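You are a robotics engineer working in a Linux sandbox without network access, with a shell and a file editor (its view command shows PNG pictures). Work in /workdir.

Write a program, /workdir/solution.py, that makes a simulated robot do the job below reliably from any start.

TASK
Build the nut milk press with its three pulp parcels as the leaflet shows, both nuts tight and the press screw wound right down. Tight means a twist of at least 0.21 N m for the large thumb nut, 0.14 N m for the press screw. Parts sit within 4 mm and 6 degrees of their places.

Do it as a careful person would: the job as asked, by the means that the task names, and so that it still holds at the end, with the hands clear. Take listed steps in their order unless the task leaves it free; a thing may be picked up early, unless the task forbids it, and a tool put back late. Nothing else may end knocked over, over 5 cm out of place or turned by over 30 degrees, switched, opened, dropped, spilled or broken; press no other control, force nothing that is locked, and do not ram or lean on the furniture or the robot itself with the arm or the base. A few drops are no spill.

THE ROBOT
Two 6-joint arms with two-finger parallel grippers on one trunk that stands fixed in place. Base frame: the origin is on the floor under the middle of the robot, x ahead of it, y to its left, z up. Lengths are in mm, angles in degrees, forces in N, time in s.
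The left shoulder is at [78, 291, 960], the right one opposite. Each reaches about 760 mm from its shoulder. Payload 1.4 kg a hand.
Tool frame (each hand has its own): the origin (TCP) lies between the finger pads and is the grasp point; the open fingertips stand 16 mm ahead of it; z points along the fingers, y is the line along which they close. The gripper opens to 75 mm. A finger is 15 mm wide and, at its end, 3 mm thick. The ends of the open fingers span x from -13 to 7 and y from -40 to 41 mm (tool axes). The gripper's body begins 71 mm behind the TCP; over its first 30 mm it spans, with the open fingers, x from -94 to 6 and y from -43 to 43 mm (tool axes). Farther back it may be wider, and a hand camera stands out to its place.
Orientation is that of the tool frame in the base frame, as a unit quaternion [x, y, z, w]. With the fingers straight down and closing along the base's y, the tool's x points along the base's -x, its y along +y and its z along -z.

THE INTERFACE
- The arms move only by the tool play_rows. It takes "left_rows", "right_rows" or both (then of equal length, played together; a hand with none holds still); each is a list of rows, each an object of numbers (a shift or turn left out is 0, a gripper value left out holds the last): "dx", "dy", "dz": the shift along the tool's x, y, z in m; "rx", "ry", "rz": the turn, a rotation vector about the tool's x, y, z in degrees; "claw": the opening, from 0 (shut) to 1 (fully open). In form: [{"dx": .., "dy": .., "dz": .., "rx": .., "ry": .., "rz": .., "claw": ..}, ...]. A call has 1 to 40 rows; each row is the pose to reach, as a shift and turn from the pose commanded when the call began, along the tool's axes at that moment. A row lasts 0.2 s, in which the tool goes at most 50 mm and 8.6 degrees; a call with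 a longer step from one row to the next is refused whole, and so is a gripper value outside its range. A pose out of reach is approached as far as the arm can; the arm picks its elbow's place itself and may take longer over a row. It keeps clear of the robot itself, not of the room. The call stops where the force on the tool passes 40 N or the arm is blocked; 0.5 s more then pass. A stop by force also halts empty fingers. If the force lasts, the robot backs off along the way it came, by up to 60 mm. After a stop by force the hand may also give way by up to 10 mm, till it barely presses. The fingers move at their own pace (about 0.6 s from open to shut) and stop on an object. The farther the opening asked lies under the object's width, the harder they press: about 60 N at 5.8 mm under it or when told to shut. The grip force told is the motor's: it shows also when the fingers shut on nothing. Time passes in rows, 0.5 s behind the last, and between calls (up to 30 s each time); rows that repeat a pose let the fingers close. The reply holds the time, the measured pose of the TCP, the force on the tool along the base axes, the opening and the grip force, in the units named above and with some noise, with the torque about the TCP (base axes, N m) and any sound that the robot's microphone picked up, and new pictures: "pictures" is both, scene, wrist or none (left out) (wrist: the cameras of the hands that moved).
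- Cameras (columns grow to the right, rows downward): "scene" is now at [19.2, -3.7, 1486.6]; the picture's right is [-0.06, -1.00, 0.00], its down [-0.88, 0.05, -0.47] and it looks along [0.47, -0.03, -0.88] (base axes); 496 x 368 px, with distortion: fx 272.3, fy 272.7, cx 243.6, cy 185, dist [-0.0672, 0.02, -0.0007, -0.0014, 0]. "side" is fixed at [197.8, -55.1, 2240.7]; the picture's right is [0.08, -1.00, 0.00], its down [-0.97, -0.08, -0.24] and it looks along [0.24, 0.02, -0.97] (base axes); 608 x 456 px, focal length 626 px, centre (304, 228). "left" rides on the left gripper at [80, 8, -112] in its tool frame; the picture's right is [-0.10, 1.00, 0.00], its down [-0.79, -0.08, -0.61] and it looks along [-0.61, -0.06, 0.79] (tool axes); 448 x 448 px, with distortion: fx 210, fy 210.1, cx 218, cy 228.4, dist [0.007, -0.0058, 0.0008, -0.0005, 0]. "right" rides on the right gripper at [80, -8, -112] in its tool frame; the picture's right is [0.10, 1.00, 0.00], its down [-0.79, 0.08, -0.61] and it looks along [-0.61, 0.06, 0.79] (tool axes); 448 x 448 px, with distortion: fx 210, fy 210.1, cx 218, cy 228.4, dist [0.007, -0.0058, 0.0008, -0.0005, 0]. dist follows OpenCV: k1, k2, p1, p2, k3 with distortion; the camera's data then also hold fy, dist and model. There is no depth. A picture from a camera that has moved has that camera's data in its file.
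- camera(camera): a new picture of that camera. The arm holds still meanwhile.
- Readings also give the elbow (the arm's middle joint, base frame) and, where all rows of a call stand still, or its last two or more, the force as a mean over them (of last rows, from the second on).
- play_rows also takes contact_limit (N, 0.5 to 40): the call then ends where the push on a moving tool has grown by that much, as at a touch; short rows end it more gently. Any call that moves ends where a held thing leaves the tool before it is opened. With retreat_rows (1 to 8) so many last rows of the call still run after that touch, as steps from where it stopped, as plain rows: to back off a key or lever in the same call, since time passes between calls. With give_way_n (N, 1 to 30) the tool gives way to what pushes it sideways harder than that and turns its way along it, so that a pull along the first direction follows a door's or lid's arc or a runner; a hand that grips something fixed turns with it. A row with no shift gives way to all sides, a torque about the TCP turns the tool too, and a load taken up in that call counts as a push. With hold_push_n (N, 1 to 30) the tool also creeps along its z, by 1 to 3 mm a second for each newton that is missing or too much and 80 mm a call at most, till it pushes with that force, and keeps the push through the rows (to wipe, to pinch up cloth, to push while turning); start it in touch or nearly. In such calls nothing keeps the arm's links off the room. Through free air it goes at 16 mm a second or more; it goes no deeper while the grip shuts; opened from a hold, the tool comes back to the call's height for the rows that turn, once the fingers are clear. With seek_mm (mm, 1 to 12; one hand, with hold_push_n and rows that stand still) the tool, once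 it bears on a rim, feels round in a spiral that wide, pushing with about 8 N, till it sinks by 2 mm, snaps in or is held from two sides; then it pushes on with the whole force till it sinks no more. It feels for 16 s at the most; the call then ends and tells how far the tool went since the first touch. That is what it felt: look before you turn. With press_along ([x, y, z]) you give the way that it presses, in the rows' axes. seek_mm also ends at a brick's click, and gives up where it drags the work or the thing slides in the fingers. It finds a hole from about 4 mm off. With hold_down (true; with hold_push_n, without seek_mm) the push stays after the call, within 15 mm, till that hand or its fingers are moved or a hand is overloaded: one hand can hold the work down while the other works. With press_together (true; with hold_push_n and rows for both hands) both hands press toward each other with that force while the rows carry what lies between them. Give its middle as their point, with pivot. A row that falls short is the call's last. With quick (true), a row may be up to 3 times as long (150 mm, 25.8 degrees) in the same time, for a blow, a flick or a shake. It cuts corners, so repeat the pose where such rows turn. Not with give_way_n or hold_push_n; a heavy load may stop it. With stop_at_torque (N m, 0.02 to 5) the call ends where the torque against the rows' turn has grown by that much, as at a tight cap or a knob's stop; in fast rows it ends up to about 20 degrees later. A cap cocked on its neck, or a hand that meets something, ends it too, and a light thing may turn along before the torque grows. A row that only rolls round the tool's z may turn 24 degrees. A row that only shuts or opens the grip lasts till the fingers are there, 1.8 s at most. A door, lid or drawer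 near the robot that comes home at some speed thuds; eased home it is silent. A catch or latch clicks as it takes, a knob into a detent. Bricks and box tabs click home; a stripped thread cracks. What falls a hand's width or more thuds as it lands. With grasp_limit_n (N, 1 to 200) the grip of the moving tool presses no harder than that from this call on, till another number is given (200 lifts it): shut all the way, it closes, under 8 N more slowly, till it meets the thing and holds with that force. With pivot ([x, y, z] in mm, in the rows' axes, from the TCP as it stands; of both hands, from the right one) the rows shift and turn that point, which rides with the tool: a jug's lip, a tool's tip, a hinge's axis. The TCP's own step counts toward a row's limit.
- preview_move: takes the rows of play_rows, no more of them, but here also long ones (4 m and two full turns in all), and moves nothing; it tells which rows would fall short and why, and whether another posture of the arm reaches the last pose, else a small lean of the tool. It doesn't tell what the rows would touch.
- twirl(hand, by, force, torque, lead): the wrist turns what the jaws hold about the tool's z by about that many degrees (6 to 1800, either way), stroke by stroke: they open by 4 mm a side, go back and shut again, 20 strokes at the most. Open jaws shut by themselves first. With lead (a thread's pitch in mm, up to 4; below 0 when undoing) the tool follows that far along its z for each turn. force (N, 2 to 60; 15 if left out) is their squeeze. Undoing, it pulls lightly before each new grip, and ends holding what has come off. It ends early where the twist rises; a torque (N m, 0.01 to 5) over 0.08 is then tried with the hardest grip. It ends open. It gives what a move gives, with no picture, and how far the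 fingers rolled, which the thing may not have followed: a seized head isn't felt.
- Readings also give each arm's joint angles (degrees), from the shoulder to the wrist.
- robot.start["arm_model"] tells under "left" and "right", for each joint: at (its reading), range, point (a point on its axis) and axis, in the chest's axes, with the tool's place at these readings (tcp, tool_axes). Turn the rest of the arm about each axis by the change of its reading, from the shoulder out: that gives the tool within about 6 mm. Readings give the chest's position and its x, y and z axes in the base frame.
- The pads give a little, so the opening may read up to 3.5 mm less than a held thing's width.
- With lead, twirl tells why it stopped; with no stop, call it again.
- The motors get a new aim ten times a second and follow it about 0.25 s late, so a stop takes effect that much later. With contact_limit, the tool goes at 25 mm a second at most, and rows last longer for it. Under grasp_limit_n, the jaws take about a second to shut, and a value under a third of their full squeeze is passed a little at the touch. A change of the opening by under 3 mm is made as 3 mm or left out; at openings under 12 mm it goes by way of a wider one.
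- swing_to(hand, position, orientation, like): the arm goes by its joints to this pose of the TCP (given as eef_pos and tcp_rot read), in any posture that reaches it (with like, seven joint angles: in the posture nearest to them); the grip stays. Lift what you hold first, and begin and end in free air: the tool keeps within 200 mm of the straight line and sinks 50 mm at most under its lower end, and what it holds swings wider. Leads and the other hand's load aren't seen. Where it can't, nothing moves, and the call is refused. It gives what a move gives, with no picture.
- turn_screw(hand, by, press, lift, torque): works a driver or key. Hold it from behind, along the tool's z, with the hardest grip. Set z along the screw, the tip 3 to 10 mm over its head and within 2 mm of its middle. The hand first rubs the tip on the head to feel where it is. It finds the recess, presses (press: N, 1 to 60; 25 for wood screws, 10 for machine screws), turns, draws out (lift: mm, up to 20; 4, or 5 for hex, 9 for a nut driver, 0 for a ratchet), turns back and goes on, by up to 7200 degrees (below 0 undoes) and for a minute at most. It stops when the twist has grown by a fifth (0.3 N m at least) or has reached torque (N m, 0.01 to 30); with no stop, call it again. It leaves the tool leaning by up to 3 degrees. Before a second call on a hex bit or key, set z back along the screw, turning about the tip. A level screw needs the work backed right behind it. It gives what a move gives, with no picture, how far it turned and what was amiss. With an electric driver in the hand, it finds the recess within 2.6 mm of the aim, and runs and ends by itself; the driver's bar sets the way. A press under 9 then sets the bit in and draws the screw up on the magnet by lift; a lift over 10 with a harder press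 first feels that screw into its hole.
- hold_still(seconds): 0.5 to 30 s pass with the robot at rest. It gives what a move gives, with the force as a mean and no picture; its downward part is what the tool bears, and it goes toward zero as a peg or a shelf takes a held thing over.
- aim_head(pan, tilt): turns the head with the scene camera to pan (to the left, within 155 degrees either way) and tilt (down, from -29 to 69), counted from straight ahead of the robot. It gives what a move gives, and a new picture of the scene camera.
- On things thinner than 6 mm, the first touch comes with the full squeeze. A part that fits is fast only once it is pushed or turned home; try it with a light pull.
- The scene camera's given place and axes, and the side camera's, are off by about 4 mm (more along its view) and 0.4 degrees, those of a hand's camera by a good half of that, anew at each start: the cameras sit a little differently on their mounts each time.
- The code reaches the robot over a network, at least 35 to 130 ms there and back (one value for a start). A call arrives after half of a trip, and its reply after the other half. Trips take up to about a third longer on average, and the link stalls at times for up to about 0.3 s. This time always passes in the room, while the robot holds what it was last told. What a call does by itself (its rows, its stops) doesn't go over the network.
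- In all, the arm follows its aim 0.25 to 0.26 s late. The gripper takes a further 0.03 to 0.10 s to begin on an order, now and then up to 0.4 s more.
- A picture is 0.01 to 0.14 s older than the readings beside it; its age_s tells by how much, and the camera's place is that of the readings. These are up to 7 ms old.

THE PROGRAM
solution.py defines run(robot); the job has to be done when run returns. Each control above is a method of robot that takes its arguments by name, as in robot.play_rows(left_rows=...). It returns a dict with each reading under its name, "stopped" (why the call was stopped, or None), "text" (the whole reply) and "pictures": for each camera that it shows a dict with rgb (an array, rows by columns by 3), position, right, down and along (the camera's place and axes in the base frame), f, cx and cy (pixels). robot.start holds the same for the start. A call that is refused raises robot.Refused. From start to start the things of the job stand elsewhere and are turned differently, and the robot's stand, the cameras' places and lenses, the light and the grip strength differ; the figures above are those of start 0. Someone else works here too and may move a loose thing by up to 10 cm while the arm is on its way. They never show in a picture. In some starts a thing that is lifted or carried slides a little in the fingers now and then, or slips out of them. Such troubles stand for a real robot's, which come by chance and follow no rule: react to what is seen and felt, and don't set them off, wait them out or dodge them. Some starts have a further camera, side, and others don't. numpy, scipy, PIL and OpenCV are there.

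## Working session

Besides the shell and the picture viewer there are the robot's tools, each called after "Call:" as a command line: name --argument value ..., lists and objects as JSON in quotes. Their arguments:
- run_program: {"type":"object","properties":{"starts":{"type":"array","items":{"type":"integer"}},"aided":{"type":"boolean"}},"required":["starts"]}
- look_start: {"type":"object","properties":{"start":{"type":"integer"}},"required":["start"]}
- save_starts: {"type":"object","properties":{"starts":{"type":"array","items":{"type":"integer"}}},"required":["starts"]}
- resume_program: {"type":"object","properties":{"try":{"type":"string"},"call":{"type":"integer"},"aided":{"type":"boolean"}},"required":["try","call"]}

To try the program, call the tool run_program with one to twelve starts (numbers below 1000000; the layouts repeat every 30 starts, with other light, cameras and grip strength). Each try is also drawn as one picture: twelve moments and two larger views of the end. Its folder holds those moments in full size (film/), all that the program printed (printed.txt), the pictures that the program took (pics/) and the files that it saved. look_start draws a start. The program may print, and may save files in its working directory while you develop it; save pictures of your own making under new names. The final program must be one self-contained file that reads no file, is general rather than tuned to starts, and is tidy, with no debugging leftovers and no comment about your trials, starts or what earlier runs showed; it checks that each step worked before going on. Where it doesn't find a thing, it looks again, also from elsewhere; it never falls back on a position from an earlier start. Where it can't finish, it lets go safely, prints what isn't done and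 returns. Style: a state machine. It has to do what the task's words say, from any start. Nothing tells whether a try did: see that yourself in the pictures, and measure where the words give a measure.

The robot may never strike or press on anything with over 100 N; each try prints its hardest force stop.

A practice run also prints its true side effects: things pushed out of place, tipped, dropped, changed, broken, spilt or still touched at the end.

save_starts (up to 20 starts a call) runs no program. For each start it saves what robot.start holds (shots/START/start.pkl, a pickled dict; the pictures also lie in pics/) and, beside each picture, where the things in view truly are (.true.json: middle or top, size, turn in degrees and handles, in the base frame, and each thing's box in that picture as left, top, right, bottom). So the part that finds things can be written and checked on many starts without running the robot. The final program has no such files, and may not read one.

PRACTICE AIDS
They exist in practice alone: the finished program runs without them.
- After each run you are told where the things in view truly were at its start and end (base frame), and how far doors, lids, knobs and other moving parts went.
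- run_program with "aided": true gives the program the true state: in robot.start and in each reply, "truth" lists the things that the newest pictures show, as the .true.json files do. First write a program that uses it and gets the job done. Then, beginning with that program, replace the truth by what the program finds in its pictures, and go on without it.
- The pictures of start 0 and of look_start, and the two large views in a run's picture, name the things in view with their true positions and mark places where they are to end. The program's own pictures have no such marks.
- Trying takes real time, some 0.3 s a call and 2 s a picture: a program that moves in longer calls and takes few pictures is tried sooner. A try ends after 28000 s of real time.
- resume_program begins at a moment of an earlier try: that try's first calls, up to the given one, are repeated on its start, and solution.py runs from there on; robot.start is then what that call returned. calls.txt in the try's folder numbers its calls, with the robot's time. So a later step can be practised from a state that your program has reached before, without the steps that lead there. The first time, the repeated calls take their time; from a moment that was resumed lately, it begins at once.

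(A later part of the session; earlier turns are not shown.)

```bash
cd /workdir; wc -l src/*.py; cat src/j_job.py
```

```text
   107 src/a_geometry.py
    69 src/b_kinematics.py
   221 src/c_shapes.py
   150 src/d_view.py
   162 src/d_wfind.py
   214 src/e_world.py
   271 src/f_arm.py
   238 src/g_plan.py
   354 src/h_skills.py
   253 src/i_haul.py
    47 src/i_litter.py
   428 src/j_job.py
  2514 total


# ------------------------------------------------------------------ the job

def leaning(kind, angle):
    """Tips a part about its lower edge on the side of negative y; about the opposite edge for an angle below zero."""
    edge = flat(0, -np.sign(angle) * SHAPES[kind].corners[:, 1].max())
    return edge @ pose(rot('x', angle), 0) @ inv(edge)


class Step:
    """A step of the leaflet: the part, its seat on the base, and the edges (height, tolerance) it has to pass."""

    def __init__(self, kind, x, y, z, edges, clear=0.0, lean=0.0, beyond=0.0, draw=0.0, thread=0.0, torque=0.0):
        self.kind, self.seat = kind, flat(x, y, z)
        self.clear = clear                         # it is first brought so much farther from the plinth
        self.lean, self.beyond = lean, beyond      # it goes in near edge first, aimed so far beyond its seat,
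        self.draw = draw                           # and is drawn so far toward the robot, up against its guide
        self.thread, self.torque = thread, torque  # it is wound down by so much, and tightened till the wrist reads this twist
        self.edges = [(height - z, tolerance) for height, tolerance in edges]
        self.rise = self.edges[0][0] + 18
        self.thing, self.fits, self.heights = None, 0, []

    def seats(self, arm, base):
        """The poses in which the part may be let go."""
        if self.thread:
            return [about(arm, base @ self.seat, -STROKE / 2)]
        away = np.sign(base[0, 1])
        T = base @ self.seat @ flat(0, away * self.beyond) @ leaning(self.kind, away * self.lean)
        return [T] if self.kind == 'pan' else turns(self.kind, T)

    def suits(self, grasp):
        """A threaded part is held upright, and the pan so that the camera sees past it."""
        blind = self.kind == 'pan' and (grasp.T @ camera_mount(1))[1, 3] > 20
        return grasp.hold.final and not blind and not (self.thread and grasp.tilt)


STROKE = 180.0
OVER_POSTS = [(STUD_Z, 1.2), (SHOULDER_Z, 0.4)]
ON_STUDS = [(STUD_Z, 0.4)]
GUIDED = ('cup', 'sieve', 'pan')        # these may get caught on the rim or pins round their seat
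PLAIN = ('parcel', 'block')             # these show too few edges for a lean to be seen


def leaflet():
    return [Step('cup', 0, RING_Y, 14, [(19.4, 0.6)], clear=16, lean=7, beyond=4.5, draw=8),
            Step('sieve', 0, RING_Y, 38, [(50, 0.5)], clear=8),
            Step('pan', 0, POST_Y, 68, [(74, 0.6)], lean=4, beyond=4, draw=7),
            Step('short rack', 0, POST_Y, 72, [(77, 0.6)], lean=10, beyond=3, draw=5),
            Step('parcel', 0, POST_Y, 82, [(83, 0.6)], lean=10, beyond=2.8),
            Step('rack', 0, POST_Y, 98, OVER_POSTS),
            Step('parcel', 0, POST_Y, 106, [(107, 0.6)]),
            Step('rack', 0, POST_Y, 122, OVER_POSTS),
            Step('parcel', 0, POST_Y, 130, [(131, 0.6)]),
            Step('board', 0, POST_Y, 146, OVER_POSTS),
            Step('block', 0, POST_Y, 157.5, [(162, 0.5)]),
            Step('bar', 0, POST_Y, 178, ON_STUDS),
            Step('collar', -POST_X, POST_Y, 192, ON_STUDS),
            Step('collar', POST_X, POST_Y, 192, ON_STUDS),
            Step('nut', -POST_X, POST_Y, 200, ON_STUDS, thread=9, torque=0.55),
            Step('nut', POST_X, POST_Y, 200, ON_STUDS, thread=9, torque=0.55),
            Step('screw', 0, POST_Y, 173.5, [(192, 0.4)], thread=14, torque=0.48)]


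class Job(Hands):
    """The state machine: each state is a method that returns the next one."""

    def __init__(self, robot):
        super().__init__(robot)
        self.steps, self.done = leaflet(), 0
        self.tries = self.troubles = self.moves = 0
        self.aimed_at = self.haul = None

    @property
    def step(self):
        return self.steps[self.done]

    def seat(self):
        """Where the held part is to go, by the newest sight of the base."""
        return self.world.base.T @ self.aimed_at

    def run(self, state):
        while state:
            trace(state)
            try:
                state = state()
            except (Trouble, self.robot.Refused) as trouble:
                note('Trouble:', trouble)
                self.troubles += 1
                state = self.recover
            self.tries += 1
            if state and (self.troubles > 7 or self.tries > 80):
                state = self.give_up

    def wake(self):
        for arm in self.arms:
            arm.jump(inverse(arm.root, arm.station(230, arm.q[0] * arm.side, 1030, 10)))
        return self.survey

    def survey(self):
        self.overview()
        self.scan(self.right, 14)
        self.scan(self.left)
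        self.world.trim_table()
        return self.search

    def loose(self, kind):
        return [thing for thing in self.world.known if thing.kind == kind and not thing.fitted]

    def final_grasps(self, step, base, obstacles):
        """The grasps with which the left arm can set the step's part on the base, as {grasp: (cost, seat)}."""
        return options(self.left, obstacles, filter(step.suits, GRASPS[step.kind]), step.seats(self.left, base), step.rise - step.thread, snug=True)

    def shift(self, thing, wanted, kept=()):
        """Moves a part to a free spot, or at least draws it nearer."""
        move = choose_move(self.world, self.arms, thing, wanted, kept)
        if move:
            cost, arm, grasp, start, end = move
            trace('   shift', thing.kind, arm.name, cost, 'tilt', grasp.tilt, grasp.hold.x, grasp.hold.y, thing.place[:2, 3], yaw_of(thing.place), end[:2, 3], yaw_of(end))
            if not thing.arm:
                self.pick(arm, thing, grasp, start)
            self.put(arm, end)
        return bool(move)

    def set_aside(self, things, sweep, base):
        """Moves one of these things off the outlines of the sweep."""
        empty = Obstacles(self.world, self.world.things, [(self.world.base.shape, base)])
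        for thing in sorted(things, key=lambda thing: -np.linalg.norm(thing.T[:3, 3] - self.left.root)):
            steps = [step for step in self.steps if step.kind == thing.kind]
            if steps and thing.kind != 'screw' and self.shift(thing, self.final_grasps(steps[-1], base, empty), sweep):
                return True
        return False

    def draw_nearer(self, thing):
        """Drags a part that no hand can take, or first clears the way for that."""
        if takeable(self.arms, Obstacles(self.world, [thing]), thing.kind, thing.T):
            return False
        drag = choose_drag(self.world, self.arms, thing)
        if drag:
            arm, hook, shift, poses, blocking = drag
            if not self.set_aside(blocking, [thing.shape.footprint(T) for T in poses], self.world.base.T):
                self.draw_in(thing, arm, hook, shift)
        return bool(drag)

    def place_base(self):
        site, base = Site(self.world, self.left), self.world.base
        if not self.haul or any(thing.kind == 'holder' for thing in site.in_the_way(self.haul)):
            self.haul = site.plan()
        steps = self.haul
        trace('   base', base.T[:2, 3], yaw_of(base.T), site.reach, np.abs([post_at(base.T, post) - site.root for post in (0, 1)]))
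        if not steps:
            return self.fetch
        things = list(site.in_the_way(steps))
        trace('   plan', ''.join(str(post) for post, _ in steps), steps[-1][1][:2, 3], yaw_of(steps[-1][1]), [thing.kind for thing in things])
        margin = Shape().box(0, 244, 200, 0, 1)
        if not (self.set_aside(things, [margin.footprint(T) for _, T in steps], steps[-1][1]) or any(map(self.draw_nearer, things))):
            tolerated = next(things[:n] for n in range(len(things) + 1) if site.clear_part(steps, things[:n]))
            self.haul = None
            self.pull(site.clear_part(steps, tolerated), tolerated)
        return self.place_base

    def choose_grasp(self, things, lean=0):
        """The grasps that serve for the step, and the cheapest way to take one of these things: cost, thing, grasp, pose."""
        step, arm = self.step, self.left
        finals = self.final_grasps(step, self.world.base.T, Obstacles(self.world, [thing for thing in things if thing.fitted]))
        if not finals:
            raise Trouble(f'no grasp for setting the {step.kind} in')
        plans = []
        for thing in things:
            starts = turns(step.kind, upright(thing) @ leaning(step.kind, lean))
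            plans += [(cost + finals[grasp][0] - grasp.cost, thing, grasp, start) for grasp, (cost, start) in
                      options(arm, Obstacles(self.world, [thing]), finals, starts, HOVER, thing.fitted).items()]
        plan = min(plans, key=lambda plan: plan[0], default=None)
        if plan:
            self.aimed_at = inv(self.world.base.T) @ finals[plan[2]][1]
        return finals, plan

    def fetch(self):
        """Gets the next part into the left hand."""
        step, things = self.step, self.loose(self.step.kind)
        if step.thing and step.thing.fitted:
            return self.wind if step.thread else self.revisit
        if not things:
            return self.search
        finals, plan = self.choose_grasp(things)
        best = min(cost for cost, _ in finals.values())
        trace('   fetch', step.kind, 'best', best, 'plan', plan and plan[0])
        if not plan or plan[0] > best + 20 + 20 * self.moves:
            self.moves += 1
            things.sort(key=lambda thing: np.linalg.norm(thing.T[:3, 3] - self.left.root))
            if any(self.shift(thing, finals) for thing in things):
                return self.fetch
        if not plan:
            if any(map(self.draw_nearer, things)):
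                return self.fetch
            raise Trouble(f'no way to take the {step.kind}')
        trace('   take', 'tilt', plan[2].tilt, plan[2].hold.x, plan[2].hold.y, plan[3][:2, 3], yaw_of(plan[3]))
        self.pick(self.left, *plan[1:])
        return self.fit

    def revisit(self, anyway=False):
        """Has another look at a part that was left on the press, and takes it up again unless it sits after all."""
        thing, arm = self.step.thing, self.left
        plan = next(filter(None, (self.choose_grasp([thing], lean)[1] for lean in (0, 4, -4, 7, -7, 10, -10))), None)
        if not plan:
            self.travel(arm, raised(about(arm, self.world.base.T @ self.step.seat, 25 * (self.troubles % 3 - 1)) @ tool((0, 0, 0), 0, 15), 110), 75)
            if self.sits(3.8):
                return self.advance
            raise Trouble(f'no way to take the {thing.kind} off the press')
        grasp, start = plan[2:]
        thing.T = thing.T @ flat(0, 0, 0, yaw_of(start) - yaw_of(thing.T))
        hold = inv(upright(thing)) @ start @ grasp.T
        self.travel(arm, raised(start @ grasp.T, HOVER), grasp.opening)
        if self.sits(3.5) and not anyway:
            return self.advance
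        self.take(arm, thing, grasp, upright(thing) @ hold)
        return self.fit

    def step_back(self):
        """The part underneath may be why this one doesn't fit: sets this one aside, and that one in afresh."""
        self.shift(self.left.held, {})
        self.done -= 1
        return self.revisit(anyway=True)

    def fit(self):
        """Sets the held part on the press."""
        step, arm, thing = self.step, self.left, self.left.held
        step.fits += 1
        if step.fits == 3 and self.done and self.steps[self.done - 1].draw:
            return self.step_back
        self.travel(arm, arm.reachable(shifted(self.seat() @ inv(thing.T), self.world.base.T[:3, :3] @ (0, -step.clear, step.rise))))
        self.inspect(arm, 4)
        for lip, tolerance in step.edges:
            self.thread(arm, self.seat, lip, lip - step.thread, tolerance, step.draw)
        if lip - step.thread > 8:
            arm.follow(arm.line(raised(self.seat() @ inv(thing.T), -5), 0.2))
            self.inspect(arm, 0.5)
            trace('   down', untwist(inv(self.seat()) @ thing.place))
        step.thing, thing.fitted = thing, True
        if step.thread:
            self.centre(thing.place[2, 3] - 1)
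            arm.held, step.heights = None, []
            self.let_go()
            return self.wind
        self.release(arm, HOVER, self.world.base.T @ step.seat)
        return self.check

    def sits(self, slack=3.2):
        """Whether the step's part lies in its place. It is fitted to a new picture lying flat, and also tipped and raised."""
        thing, view = self.step.thing, self.inspect(self.left, 1)
        seat, (length, _, tall) = raised(self.world.base.T @ self.step.seat, 0.5), thing.shape.size
        tips, lying = thing.kind in GUIDED, levelled(thing.T, seat)
        fit = self.world.best_fit(view, thing, [lying, pose(lying[:3, :3], seat[:3, 3])], (3, 3, 0.05, 0.02, 0.02, 3))
        trace('   lies', *fit[:2], (inv(seat) @ fit[2])[:2, 3], 'let go', (inv(seat) @ thing.T)[:3, 3])
        if thing.kind not in PLAIN:
            leans = [(0, 0)] + [(side * 8, 0) for side in (-1, 1) if tips] + [(0, side * min(8, 450 / length)) for side in (-1, 1)]
            starts = [lying @ flat(0, 0, tall + rise) @ twist(np.array([0, 0, 0, *lean, 0.0])) @ flat(0, 0, -tall)
                      for lean in leans for rise in (0, 5)]
            free = self.world.best_fit(view, thing, starts + [thing.T] * tips, (3, 3, 3, 4 if tips else 0.05, 4, 3))
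            sunk = free[2][2, 3] < seat[2, 3] - 1.5
            if free[1] > fit[1] + (0.2 if sunk else 0.05 if tips else 0.1):
                fit = free
            trace('   free', *free[:2], (inv(seat) @ free[2])[:3, 3], tilt_of(free[2]), fit is free)
        let_go, found = inv(seat) @ thing.T, inv(seat) @ fit[2]
        self.adopt(fit)
        turn = wrap(yaw_of(found), thing.shape.period) if thing.shape.period >= 180 else 0
        aside = min(np.hypot(*found[:2, 3]), np.hypot(*(3 * found + let_go)[:2, 3]) / 4)
        if aside > slack + 0.6 * (thing.kind == 'block') or abs(found[2, 3]) > 3 or abs(turn) > 4 or tips and tilt_of(found) > max(2.6, 180 / length):
            return False
        self.world.put(thing, levelled(thing.T, seat), (1, 1, 0.5, 0.2, 0.2, 1))
        return True

    def adopt(self, fit):
        """Takes a fit for the pose of the step's part. After a poor one the part counts as lost."""
        quality, _, T = fit
        if quality < 0.55:
            self.step.thing.lost = True
            raise Trouble(f'the {self.step.kind} is not seen on the press')
        self.world.put(self.step.thing, T, (1, 1, 0.7, 0.3, 0.3, 1))

    def height(self):
        """Sees how far above its seat the threaded part is."""
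        thing, view = self.step.thing, self.inspect(self.left, 1)
        seat = self.world.base.T @ self.step.seat
        starts = [flat(*seat[:2, 3], thing.T[2, 3] + rise, yaw) for rise in (-4, 0, 4) for yaw in range(0, int(thing.shape.period) or 1, 15)]
        fit = self.world.best_fit(view, thing, starts, (0.8, 0.8, 3, 0.8, 0.8, 8))
        trace('   lies', *fit[:2], (inv(seat) @ fit[2])[:3, 3])
        self.adopt(fit)
        self.centre(thing.T[2, 3])
        return thing.T[2, 3] - seat[2, 3]

    def centre(self, height):
        """Takes the threaded part to be upright on its axis, at this height."""
        thing = self.step.thing
        self.world.put(thing, flat(*(self.world.base.T @ self.step.seat)[:2, 3], height, yaw_of(thing.place)), (0.5, 0.5, 1.5, 1, 1, 3))

    def regrip(self, roll, squeeze):
        """Takes the threaded part with the hand turned by roll; tells how far above its seat it is."""
        arm, thing = self.left, self.step.thing
        grasp = GRASPS[thing.kind][0]
        if gap(arm.pose, thing.T @ grasp.T)[0] < 12:
            self.turn(arm, thing, roll, free=True)
        else:
            self.travel(arm, arm.reachable(raised(about(arm, thing.T, roll) @ grasp.T, 24)), grasp.opening + 4)
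            self.inspect(arm, 4)
            arm.follow(arm.line(about(arm, thing.T, roll) @ grasp.T, 0.15), free=True)
        height = self.height()
        arm.trim(about(arm, thing.T, roll) @ grasp.T, 1.5)
        arm.relax()
        arm.grip(0, grasp_limit_n=squeeze)
        if abs(arm.opening - grasp.hold.width - 1) > 6:
            raise Trouble(f'the jaws missed the {thing.kind}')
        return height

    def let_go(self):
        self.left.relax()
        self.left.grip(GRASPS[self.step.kind][0].opening + 4)

    def twist_felt(self):
        return self.left.reply['left_wrist_torque'][2]

    def wind(self):
        """Gives the threaded part half a turn with a light grip."""
        heights = self.step.heights
        heights.append(self.regrip(-STROKE / 2, 15))
        binds = self.turn(self.left, self.step.thing, STROKE / 2, 1.5, stop_at_torque=0.15) or self.twist_felt() > 0.27
        stalled = len(heights) > 4 and heights[-1] > heights[-5] - 0.8
        self.let_go()
        if heights[-1] < 3.5:
            return self.tighten if binds or stalled else self.wind
        return self.unwind if stalled else self.wind

    def unwind(self):
        """Turns a part back that has made no headway, so that its thread may catch afresh."""
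        self.regrip(STROKE / 2, 30)
        self.turn(self.left, self.step.thing, -STROKE / 2, -1)
        self.let_go()
        self.step.heights = []
        return self.wind

    def tighten(self):
        """Turns on in short steps with a hard grip till the wrist feels the twist."""
        step, arm = self.step, self.left
        self.regrip(-60, 60)
        for end in range(-54, 80, 6):
            self.turn(arm, step.thing, end, 0.0, 0.4)
            if self.twist_felt() > step.torque:
                self.let_go()
                arm.follow(arm.line(arm.reachable(raised(arm.pose, 30))))
                return self.check
        self.let_go()
        return self.tighten

    def check(self):
        """Goes on if the part that was let go sits in its place; else it is fetched again."""
        if not (self.height() < 4.5 if self.step.thread else self.sits()):
            raise Trouble(f'the {self.step.kind} does not sit')
        return self.advance

    def advance(self):
        note(f'Step {self.done + 1} done: {self.step.kind}')
        self.done += 1
        self.tries = self.troubles = self.moves = 0
        self.left.shunned, self.right.shunned = [], []
        return self.fetch if self.done < len(self.steps) else self.finish

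    def finish(self):
        self.back_off(self.left)
        for arm in self.arms:
            self.park(arm)
        note('The press is built.')

    def search(self):
        """Looks for what is missing, with the head and then with the hands' cameras from further places."""
        looks = [lambda: self.overview(), lambda: self.overview(-18), lambda: self.overview(40), lambda: self.scan(self.left, -16),
                 lambda: self.scan(self.right), lambda: self.scan(self.left, 16), lambda: self.scan(self.right, 32)]
        for look in looks:
            if any(self.world.missing(kind) for kind in LOOKS if kind != 'holder'):
                look()
        trace('   missing', [kind for kind in LOOKS if self.world.missing(kind)])
        if self.world.missing('holder') and not self.world.missing('screw'):
            self.world.add('holder', self.world.of_kind('screw')[0].T, 1)
        for thing in self.world.things:
            thing.lost &= not thing.fitted
        if self.world.missing('base') or not (self.loose(self.step.kind) or self.step.thing and self.step.thing.fitted):
            raise Trouble(f'the {"base" if self.world.missing("base") else self.step.kind} is nowhere to be seen')
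        return self.fetch if self.done else self.place_base

    def write_off(self, arm):
        """Notes that the held thing has fallen: onto its seat if it was over that, else to somewhere on the table."""
        thing, place, seat = arm.held, arm.held.place, self.world.base.T @ self.step.seat
        arm.held, thing.fitted = None, thing.kind == self.step.kind and np.linalg.norm(place[:2, 3] - seat[:2, 3]) < 25
        self.world.put(thing, flat(*place[:2, 3], seat[2, 3] if thing.fitted else TABLE, yaw_of(place)), LYING)
        thing.lost = not thing.fitted
        if thing.fitted:
            self.step.thing = thing

    def clear_hands(self):
        """Takes the hands clear and sets down what they still hold."""
        for arm in self.arms:
            arm.relax(rows=2)
            if arm.held and abs(arm.opening - arm.grasp.hold.width + 1) > 5:
                self.write_off(arm)
            if not arm.held and arm.squeeze > 3:
                arm.grip(arm.opening + 16)
            self.back_off(arm)
            if arm.held:
                arm.held.fitted = False
                if not self.shift(arm.held, {}):
                    raise Trouble(f'no place to set the {arm.held.kind} down')

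    def recover(self):
        if self.errand:
            self.errand[0].shunned.append(self.errand[1])
        self.haul = self.errand = None
        unsure = [base for base in self.world.of_kind('base') if (base.quality or 1) < 0.55]
        self.clear_hands()
        if self.done == len(self.steps):
            return self.finish
        self.overview(also=unsure)
        return self.search if all(arm.calibrated for arm in self.arms) else self.survey

    def give_up(self):
        with suppress(Trouble, self.robot.Refused):
            self.clear_hands()
            for arm in self.arms:
                self.park(arm)
        note('Not done:', ', '.join(step.kind for step in self.steps[self.done:]) or 'taking the hands back')
```

```bash
cd /workdir; cat src/h_skills.py
```

```text
# ------------------------------------------------------------------ looking, picking and placing

HOVER = 40.0
SURVEY = [(230, -8, 985, 0, 0), (440, -30, 1030, 22, 0), (260, -40, 985, 0, 20),
          (440, 0, 1030, 22, -15), (230, 35, 985, 0, -20), (440, 32, 1030, 22, 15)]


def note(*words):
    print(*words, flush=True)


def about(arm, T, roll):
    """The upright pose at T's place that is turned clockwise by roll from the arm's heading."""
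    return flat(*T[:3, 3], bearing(T[:3, 3] - arm.root) - roll)


def upright(thing):
    """The level pose that is nearest to a thing's, at the height where it is gripped."""
    hold = PARTS[thing.kind].holds[0]
    point = flat(0, hold.y, (hold.low + hold.high) / 2)
    return flat(*(thing.T @ point)[:3, 3], yaw_of(thing.T)) @ inv(point)


class Hands:
    """What the two arms can do with the things in the world."""

    def __init__(self, robot):
        self.robot, self.world = robot, World()
        self.left, self.right = self.arms = [Arm(robot, self.world, name) for name in ('left', 'right')]
        self.left.both = self.right.both = self.arms
        self.drag = 10.0               # the force that it takes to slide the base
        self.errand = None             # the arm that was last sent somewhere, and the pose it was sent to

    def go(self, arm, goal, opening):
        """Takes an arm round the things on the table to the joint angles goal."""
        if arm.adrift:
            self.back_off(arm)
            arm.jump(arm.q)
        width = max(arm.opening, opening or 0)
        corners = route(arm, Obstacles(self.world), goal, width)
        if not corners:
            self.back_off(arm, width)
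            corners = route(arm, Obstacles(self.world), goal, width)
        if not corners:
            raise Trouble(f'no way for the {arm.name} arm')
        arm.follow(arm.pace(corners), opening, free=True)

    def park(self, arm):
        rest = inverse(arm.root, arm.station(230, 75, 1030, 10))
        if np.abs(arm.q - rest).max() > 6:
            self.go(arm, rest, 75)

    def travel(self, arm, T, opening=None):
        self.errand, goal = (arm, T), arm.solve(T)
        if goal is None:
            raise Trouble(f'out of the {arm.name} arm\'s reach')
        self.park(self.right if arm is self.left else self.left)
        self.go(arm, goal, opening)

    def back_off(self, arm, width=0):
        """Takes the hand up until it is clear, drawing it in where the arm is too short for that."""
        obstacles = Obstacles(self.world)
        for _ in range(10):
            if obstacles.allow(arm, arm.q, max(arm.opening, width), ROOMY, arm.held):
                break
            try:
                goals = arm.line(arm.reachable(raised(arm.pose, 24)), 0.3)
            except Trouble:
                goals = arm.pace([arm.q, np.clip(arm.q - (0, 3, 0, 0, 0, 0), JOINT_LOW + 2, JOINT_HIGH - 2)], 0.3)
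            arm.follow(goals)

    def overview(self, pan=12, also=()):
        """Checks with the head's camera where the loose things lie, and looks for those that are missing."""
        for arm in self.arms:
            self.park(arm)
        view = View(self.robot.aim_head(pan=pan, tilt=55)['pictures']['scene'])
        unsure = [thing for thing in self.world.known if not thing.fitted and thing.kind not in ('base', 'holder')] + list(also)
        self.world.search(view, True, unsure)
        for thing in unsure:
            thing.lost &= not self.world.vacant(thing.kind, thing.T)

    def scan(self, arm, turn=0):
        """Looks over the arm's side of the table; this also calibrates the arm."""
        views, obstacles = [], Obstacles(self.world)
        for reach, heading, height, tilt, roll in SURVEY:
            q = inverse(arm.root, arm.station(reach, heading + turn, height, tilt, roll))
            if obstacles.allow(arm, q, 75, ROOMY):
                self.travel(arm, arm.true_pose(q), 75)
                views.append(arm.view())
        if not arm.calibrated:
            arm.find_mount(views)
        for view in views:
            self.world.search(arm.take_in(view))

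    def confirm(self, arm, thing):
        """Makes sure from close by that the thing is where it is believed to be, unless another one hides it."""
        self.world.doubt([thing], LYING * [1.5, 1.5, 1, 1, 1, 1.0 * bool(thing.shape.period)])
        view = arm.look()
        before, quality = thing.T, thing.quality
        self.world.search(view, doubted=[thing])
        trace('   confirm', thing.kind, quality, thing.lost, gap(before, thing.T)[0])
        if thing.lost and (quality is None or quality > 0.57):
            thing.lost = False
        if thing.lost or gap(before, thing.T)[0] > 15:
            raise Trouble(f'the {thing.kind} has been moved')
        if thing.T is not before:
            arm.look()

    def widest(self, arm, thing, grasp, T):
        """The widest opening, up to the grasp's own, at which the fingers are clear of the other things at the pose T."""
        obstacles, least = Obstacles(self.world, [thing]), grasp.hold.width + 10
        return next((width for width in np.arange(grasp.opening, least, -3) if obstacles.allow(arm, arm.q, width, T=T)), least)

    def pick(self, arm, thing, grasp, start):
        """Takes a thing up from the table."""
        self.world.put(thing, start, LYING * 1.5)
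        self.travel(arm, raised(start @ grasp.T, HOVER), grasp.opening)
        self.confirm(arm, thing)
        self.take(arm, thing, grasp, thing.T @ grasp.T)

    def take(self, arm, thing, grasp, target):
        """Goes down from above to the pose target, grips the thing and lifts it."""
        above, opening = raised(target, grasp.hold.high - grasp.hold.low + 6), self.widest(arm, thing, grasp, target)
        arm.follow(arm.line(above), opening, free=True)
        arm.trim(above, 2.5)
        arm.follow(arm.line(target, 0.15))
        arm.trim(target, 1.5)
        trace('   at grasp', untwist(inv(target) @ arm.pose))
        if arm.pose[2, 3] - target[2, 3] > grasp.hold.high - grasp.hold.low - 2:
            raise Trouble(f'the fingers do not get down beside the {thing.kind}')
        arm.relax()
        arm.grip(0, grasp_limit_n=PARTS[thing.kind].squeeze)
        trace('   closed', arm.opening, arm.squeeze)
        if abs(arm.opening - grasp.hold.width + 1) > 5:
            arm.grip(opening)
            raise Trouble(f'the jaws missed the {thing.kind}')
        T = inv(arm.pose) @ thing.T
        T = twist(np.r_[0, 0, 0, -untwist(T @ grasp.T)[3:] * (1, 0, bool(thing.shape.period))]) @ T
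        T[1, 3] -= apply(T, np.array([grasp.hold.x, grasp.hold.y, (grasp.hold.low + grasp.hold.high) / 2]))[1]
        self.world.put(thing, T, [1.0, 1.0, 0.8, 1, 1, 1], arm)
        arm.held, arm.grasp = thing, grasp
        arm.follow(arm.line(arm.reachable(raised(arm.pose, HOVER))))
        if thing.fitted:
            thing.fitted = False
            self.back_off(arm)
        self.inspect(arm)
        trace('   lifted', thing.quality, untwist(inv(T) @ thing.T), 'z', thing.place[2, 3] - TABLE)

    def inspect(self, arm, shift=0.0):
        """Takes a picture at rest. The held thing may have slid in the fingers, and the press by about shift on the table."""
        arm.relax()
        view, held, base = arm.view(), arm.held, self.world.base
        if held:
            self.world.doubt([held], (0.5, 0.1, 0.5, 0.15, 0.6, 0.15), np.eye(4))
        for doubt in (shift, 6, 15):
            self.world.doubt(self.world.press, LYING * [doubt, doubt, 1, 1, 1, doubt / 4])
            arm.take_in(view)
            if not shift or (base.quality or 0) > 0.7:
                break
        if shift and (base.quality or 0) < 0.55:
            raise Trouble('the base is not where it was')
        if held:
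            self.follow_slide(arm, view)
        return view

    def follow_slide(self, arm, view):
        """Fits the held thing afresh, slid or turned in the fingers, and takes that pose if it is clearly closer."""
        thing = arm.held
        kept = self.world.best_fit(view, thing, [thing.place], np.full(6, 0.3))
        slides = [(0, 0, 0), (0, 7, 0), (5, 7, 0), (-5, 7, 0), (0, -5, 0), (0, 0, 10), (0, 0, -10)]
        slides += [(0, 0, side * turn) for side in (-1, 1) for turn in (20, 28, 36, 44) if kept[0] < 0.55]
        starts = [arm.pose @ pose(rot('y', turn), (x, 0, z + 8)) @ flat(0, 0, -8) @ thing.T for x, z, turn in slides]
        _, closeness, T = fit = self.world.best_fit(view, thing, starts, (2.5, 2.5, 2.5, 2, 2, 1))
        trace('     held', *kept[:2], *fit[:2], untwist(inv(arm.pose) @ fit[2] @ inv(thing.T)))
        sunk = T[2, 3] < kept[2][2, 3] - 2
        if closeness > kept[1] + (0.07 if sunk else 0.13):
            self.world.put(thing, inv(arm.pose) @ T, (1.5, 1.5, 1.5, 1.5, 1.5, 1), arm)
            arm.take_in(view)

    def release(self, arm, rise, ground):
        """Lets the held thing go onto the level surface that passes through the pose ground."""
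        thing, grasp = arm.held, arm.grasp
        opening = self.widest(arm, thing, grasp, arm.pose)
        self.world.put(thing, levelled(thing.place, ground), np.full(6, 1.2))
        arm.held = None
        arm.relax()
        arm.grip(opening)
        arm.follow(arm.line(arm.reachable(raised(arm.pose, 12)), 0.2))
        arm.follow(arm.line(arm.reachable(raised(arm.pose, rise - 12))), grasp.opening)

    def put(self, arm, target):
        """Sets the held thing down on the table."""
        thing = arm.held

        def over(height):
            return arm.reachable(raised(target @ inv(thing.T), height))

        self.travel(arm, over(HOVER))
        self.inspect(arm)
        arm.follow(arm.line(over(6)), free=True)
        arm.follow(arm.line(over(-6), 0.15))
        trace('   put', untwist(inv(target) @ thing.place))
        self.release(arm, HOVER, target)
        arm.look()
        self.world.put(thing, levelled(thing.T, target), LYING * 1.5)

    def motions(self, arm):
        """How the held thing's origin and heading change with one degree of each joint."""
        _, points, axes = chain(arm.root, arm.q)
        return np.vstack([np.radians(np.cross(axes, arm.held.place[:3, 3] - points)).T, axes[:, 2]])

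    def align(self, arm, target, tolerance):
        """Trims the wrist until lowering the shoulder alone would land the held thing on the target."""
        oblong = arm.held.shape.period >= 180
        joints = [1, 3, 4, 5] if oblong else [1, 3, 4]
        misses = []
        for _ in range(8):
            place, J, change = arm.held.place, self.motions(arm), np.zeros(6)
            miss = np.r_[target[:3, 3] - place[:3, 3], wrap(yaw_of(target) - yaw_of(place))]
            change[joints] = np.linalg.solve(J[:len(joints), joints], miss[:len(joints)])
            change[1] = 0
            wrist = J @ change
            misses.append(np.hypot(*wrist[:2]) + abs(np.radians(wrist[3])) * arm.held.shape.size[0] / 2 * oblong)
            if np.hypot(*wrist[:2]) + abs(np.radians(wrist[3])) * arm.held.shape.size[0] / 2 * oblong < tolerance:
                break
            arm.pulse(change)
        trace('     align', np.array(misses))

    def land(self, arm, target, tolerance, depth, draw):
        """Lowers the held thing through the pose target() and on by depth, drawing it in half way; tells how deep it got."""
        thing = arm.held
        arm.follow(arm.line(raised(target() @ inv(thing.T), 5), 0.25), free=True)
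        for _ in range(2):
            self.inspect(arm, 0.5)
            trace('   hover', thing.quality, self.world.base.quality, untwist(inv(target()) @ thing.place))
            self.align(arm, target(), tolerance)
        J, height = self.motions(arm), thing.place[2, 3] - target()[2, 3]
        down, inward = np.eye(6)[1] / -J[2, 1], np.eye(6)[3] / np.hypot(*J[:2, 3])
        path = [(share * (height + depth / 2), 0) for share in (0.15, 0.4, 0.7, 1)]
        path += [(height + depth / 2, share * draw) for share in (0.3, 0.7, 1, 1) if draw]
        path += [(height + share * depth, draw) for share in (0.75, 1)]
        arm.follow([arm.q + down * sunk + inward * drawn for sunk, drawn in path])
        trace('   lowered', untwist(inv(target()) @ thing.place))
        self.inspect(arm, 0.5)
        half = thing.shape.corners.max(0) * (1, 1, 0)
        heights = apply(inv(target()) @ thing.place, np.clip(thing.shape.corners, -half, half))[:, 2]
        trace('   seen', thing.quality, untwist(inv(target()) @ thing.place), 'proud', heights.max())
        return -heights.max()

    def thread(self, arm, seat, lip, room, tolerance, draw):
        """Gets the held thing past an edge lip above the pose seat(), with room to sink in; aims a little aside when it catches."""
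        for attempt in range(9):
            aside = rot('z', 137 * attempt)[:, 0] * 0.45 * np.sqrt(max(0, attempt - 1)) + (0, 0, lip)
            if self.land(arm, lambda: shifted(seat(), aside), tolerance, min(room, 8) + 3.5, draw) > min(0.4 * room, 3) or room < 2:
                return
        raise Trouble(f'the {arm.held.kind} does not go in')

    def roll_of(self, arm, thing):
        """How far the hand that is round a threaded part is turned clockwise from the arm's heading."""
        return wrap(bearing(thing.T[:3, 3] - arm.root) - yaw_of(arm.pose @ inv(GRASPS[thing.kind][0].T)))

    def turn(self, arm, thing, end, sink=0.0, speed=1.0, **options):
        """Rolls the hand round a threaded part's axis up to the angle end; tells whether a rising twist stopped it."""
        start = self.roll_of(arm, thing)
        poses = [about(arm, raised(thing.T, -sink * share), start + (end - start) * share) @ GRASPS[thing.kind][0].T
                 for share in np.linspace(0, 1, int(abs(end - start) / 10) + 2)]
        goals = [arm.solve(arm.reachable(T)) for T in poses]
        if any(q is None for q in goals):
            raise Trouble(f'the {arm.name} arm can\'t turn the {thing.kind} there')
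        try:
            arm.follow(arm.pace([arm.q] + goals, speed), **options)
        except Trouble:
            if 'torque' not in (arm.reply['stopped'] or ''):
                raise
        trace('     turned', start, self.roll_of(arm, thing), bool(arm.reply['stopped']), 'lag', arm.aim - arm.q, arm.reply['left_force'], arm.reply['left_wrist_torque'], arm.opening, arm.squeeze)
        return bool(arm.reply['stopped'])

    def pull(self, steps, tolerated):
        """Takes the base by a post and draws it on, planning anew as it goes, for as long as that post serves."""
        arm, base, post = self.left, self.world.base, steps[0][0]
        height, tilt = choose_post_grip(self.world, arm, post, first_leg(steps))

        def grip():
            return post_grip(arm, post_at(base.T, post), height, tilt)

        def standoff(T):
            back, obstacles = -rot('z', bearing(T[:3, 3] - arm.root))[:, 0], Obstacles(self.world)
            poses = [shifted(T, back * far + (0, 0, up)) for far, up in ((50, 10), (50, 22), (35, 40), (25, 60), (0, 115))]
            poses = [U for U in poses if arm.solve(U, 1) is not None] or poses[-1:]
            return next((U for U in poses[:-1] if obstacles.allow(arm, arm.solve(U), 56, ROOMY)), poses[-1])

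        self.travel(arm, standoff(grip()), 56)
        self.world.doubt(self.world.press, LYING * [2, 2, 1, 1, 1, 1])
        arm.look()
        if (base.quality or 0) < 0.4:
            raise Trouble('the base is not where it was')
        arm.follow(arm.line(shifted(grip(), grip()[:3, 2] * (4, 4, 0)), 0.3), free=True)
        arm.relax()
        arm.grip(0, grasp_limit_n=45)
        trace('   post', post, height, tilt, base.quality, arm.opening)
        for _ in range(20 * (8 < arm.opening < 18)):
            shifts = [post_at(T, post) - post_at(base.T, post) for T in first_leg(steps)]
            if not self.tug(post, [shift for shift in shifts if abs(shift) < 56][-1:] or shifts[:1], height, tilt):
                break
            site = Site(self.world, arm)
            steps = site.clear_part(site.plan(post), tolerated)
            if not steps or steps[0][0] != post:
                break
        arm.grip(56)
        arm.follow(arm.line(standoff(arm.pose)))
        self.overview(also=[] if (base.quality or 0) > 0.5 else [base])

    def tug(self, post, shifts, height, tilt):
        """Draws the held post a short way, leaning into the base's friction; tells whether the grip is still good."""
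        arm, base, shift = self.left, self.world.base, shifts[0]
        start, way = planar(arm.pose)[0], shift / abs(shift)
        goals = [arm.solve(post_grip(arm, start + shift * share, height, tilt)) for share in (0, 0.1, 0.3, 0.5, 0.7, 0.9, 1, 1)]
        if any(q is None for q in goals) or not Obstacles(self.world, self.world.press).allow(arm, goals[-1], 14):
            return False
        force = np.array([way.real, way.imag, 0]) * self.drag
        arm.send([aim + arm.push(force, q) for aim, q in zip(arm.lead(goals)[0], goals)])
        tipped = arm.pose[2, 3] - TABLE - height
        arm.relax(rows=2)
        arm.relax()
        before = post_at(base.T, post)
        guess = dragged(base.T, POSTS[post], planar(arm.pose)[0] - start)[-1]
        self.world.move(base, guess, 5)
        arm.look()
        moved, slip = (post_at(base.T, post) - before) / way, post_at(base.T, post) - planar(arm.pose)[0]
        trace('     tug', self.drag, np.round(shift), np.round(moved), 'up', tipped, 'slip', np.round(slip), base.quality, untwist(inv(guess) @ base.T)[[0, 1, 5]], base.T[:2, 3], yaw_of(base.T))
        self.drag = np.clip(self.drag + np.clip(0.12 * (abs(shift) - moved.real), -3, 3), 2, 16)
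        outward = (slip * np.exp(-1j * np.radians(bearing(arm.pose[:2, 2])))).real
        return tipped < 12 and outward < 7 and abs(slip) < 16 and (base.quality or 0) > 0.4

    def draw_in(self, thing, arm, hook, shift):
        """Lays the shut fingers behind a far part and draws it along the table."""
        local = inv(thing.T) @ hook
        self.back_off(arm)
        arm.grip(0, grasp_limit_n=20)
        self.travel(arm, raised(hook, 30))
        self.confirm(arm, thing)
        hook = arm.reachable(thing.T @ local)
        arm.follow(arm.line(hook, 0.2))
        trace('   hooked', thing.T[:2, 3], yaw_of(thing.T), arm.pose[:3, 3] - hook[:3, 3], arm.q)
        goals = [arm.q] * 2 + arm.line(shifted(hook, shift), 0.2)
        force = shift / np.linalg.norm(shift) * 2 - (0, 0, 3.5)
        arm.send([aim + arm.push(force, q) for aim, q in zip(arm.lead(goals)[0], goals)])
        trace('   drawn', shift, arm.pose[:3, 3] - hook[:3, 3])
        arm.relax()
        arm.follow(arm.line(arm.reachable(raised(arm.pose, 35))))
        self.overview()
        trace('   now at', thing.lost, thing.T[:2, 3], yaw_of(thing.T))
```

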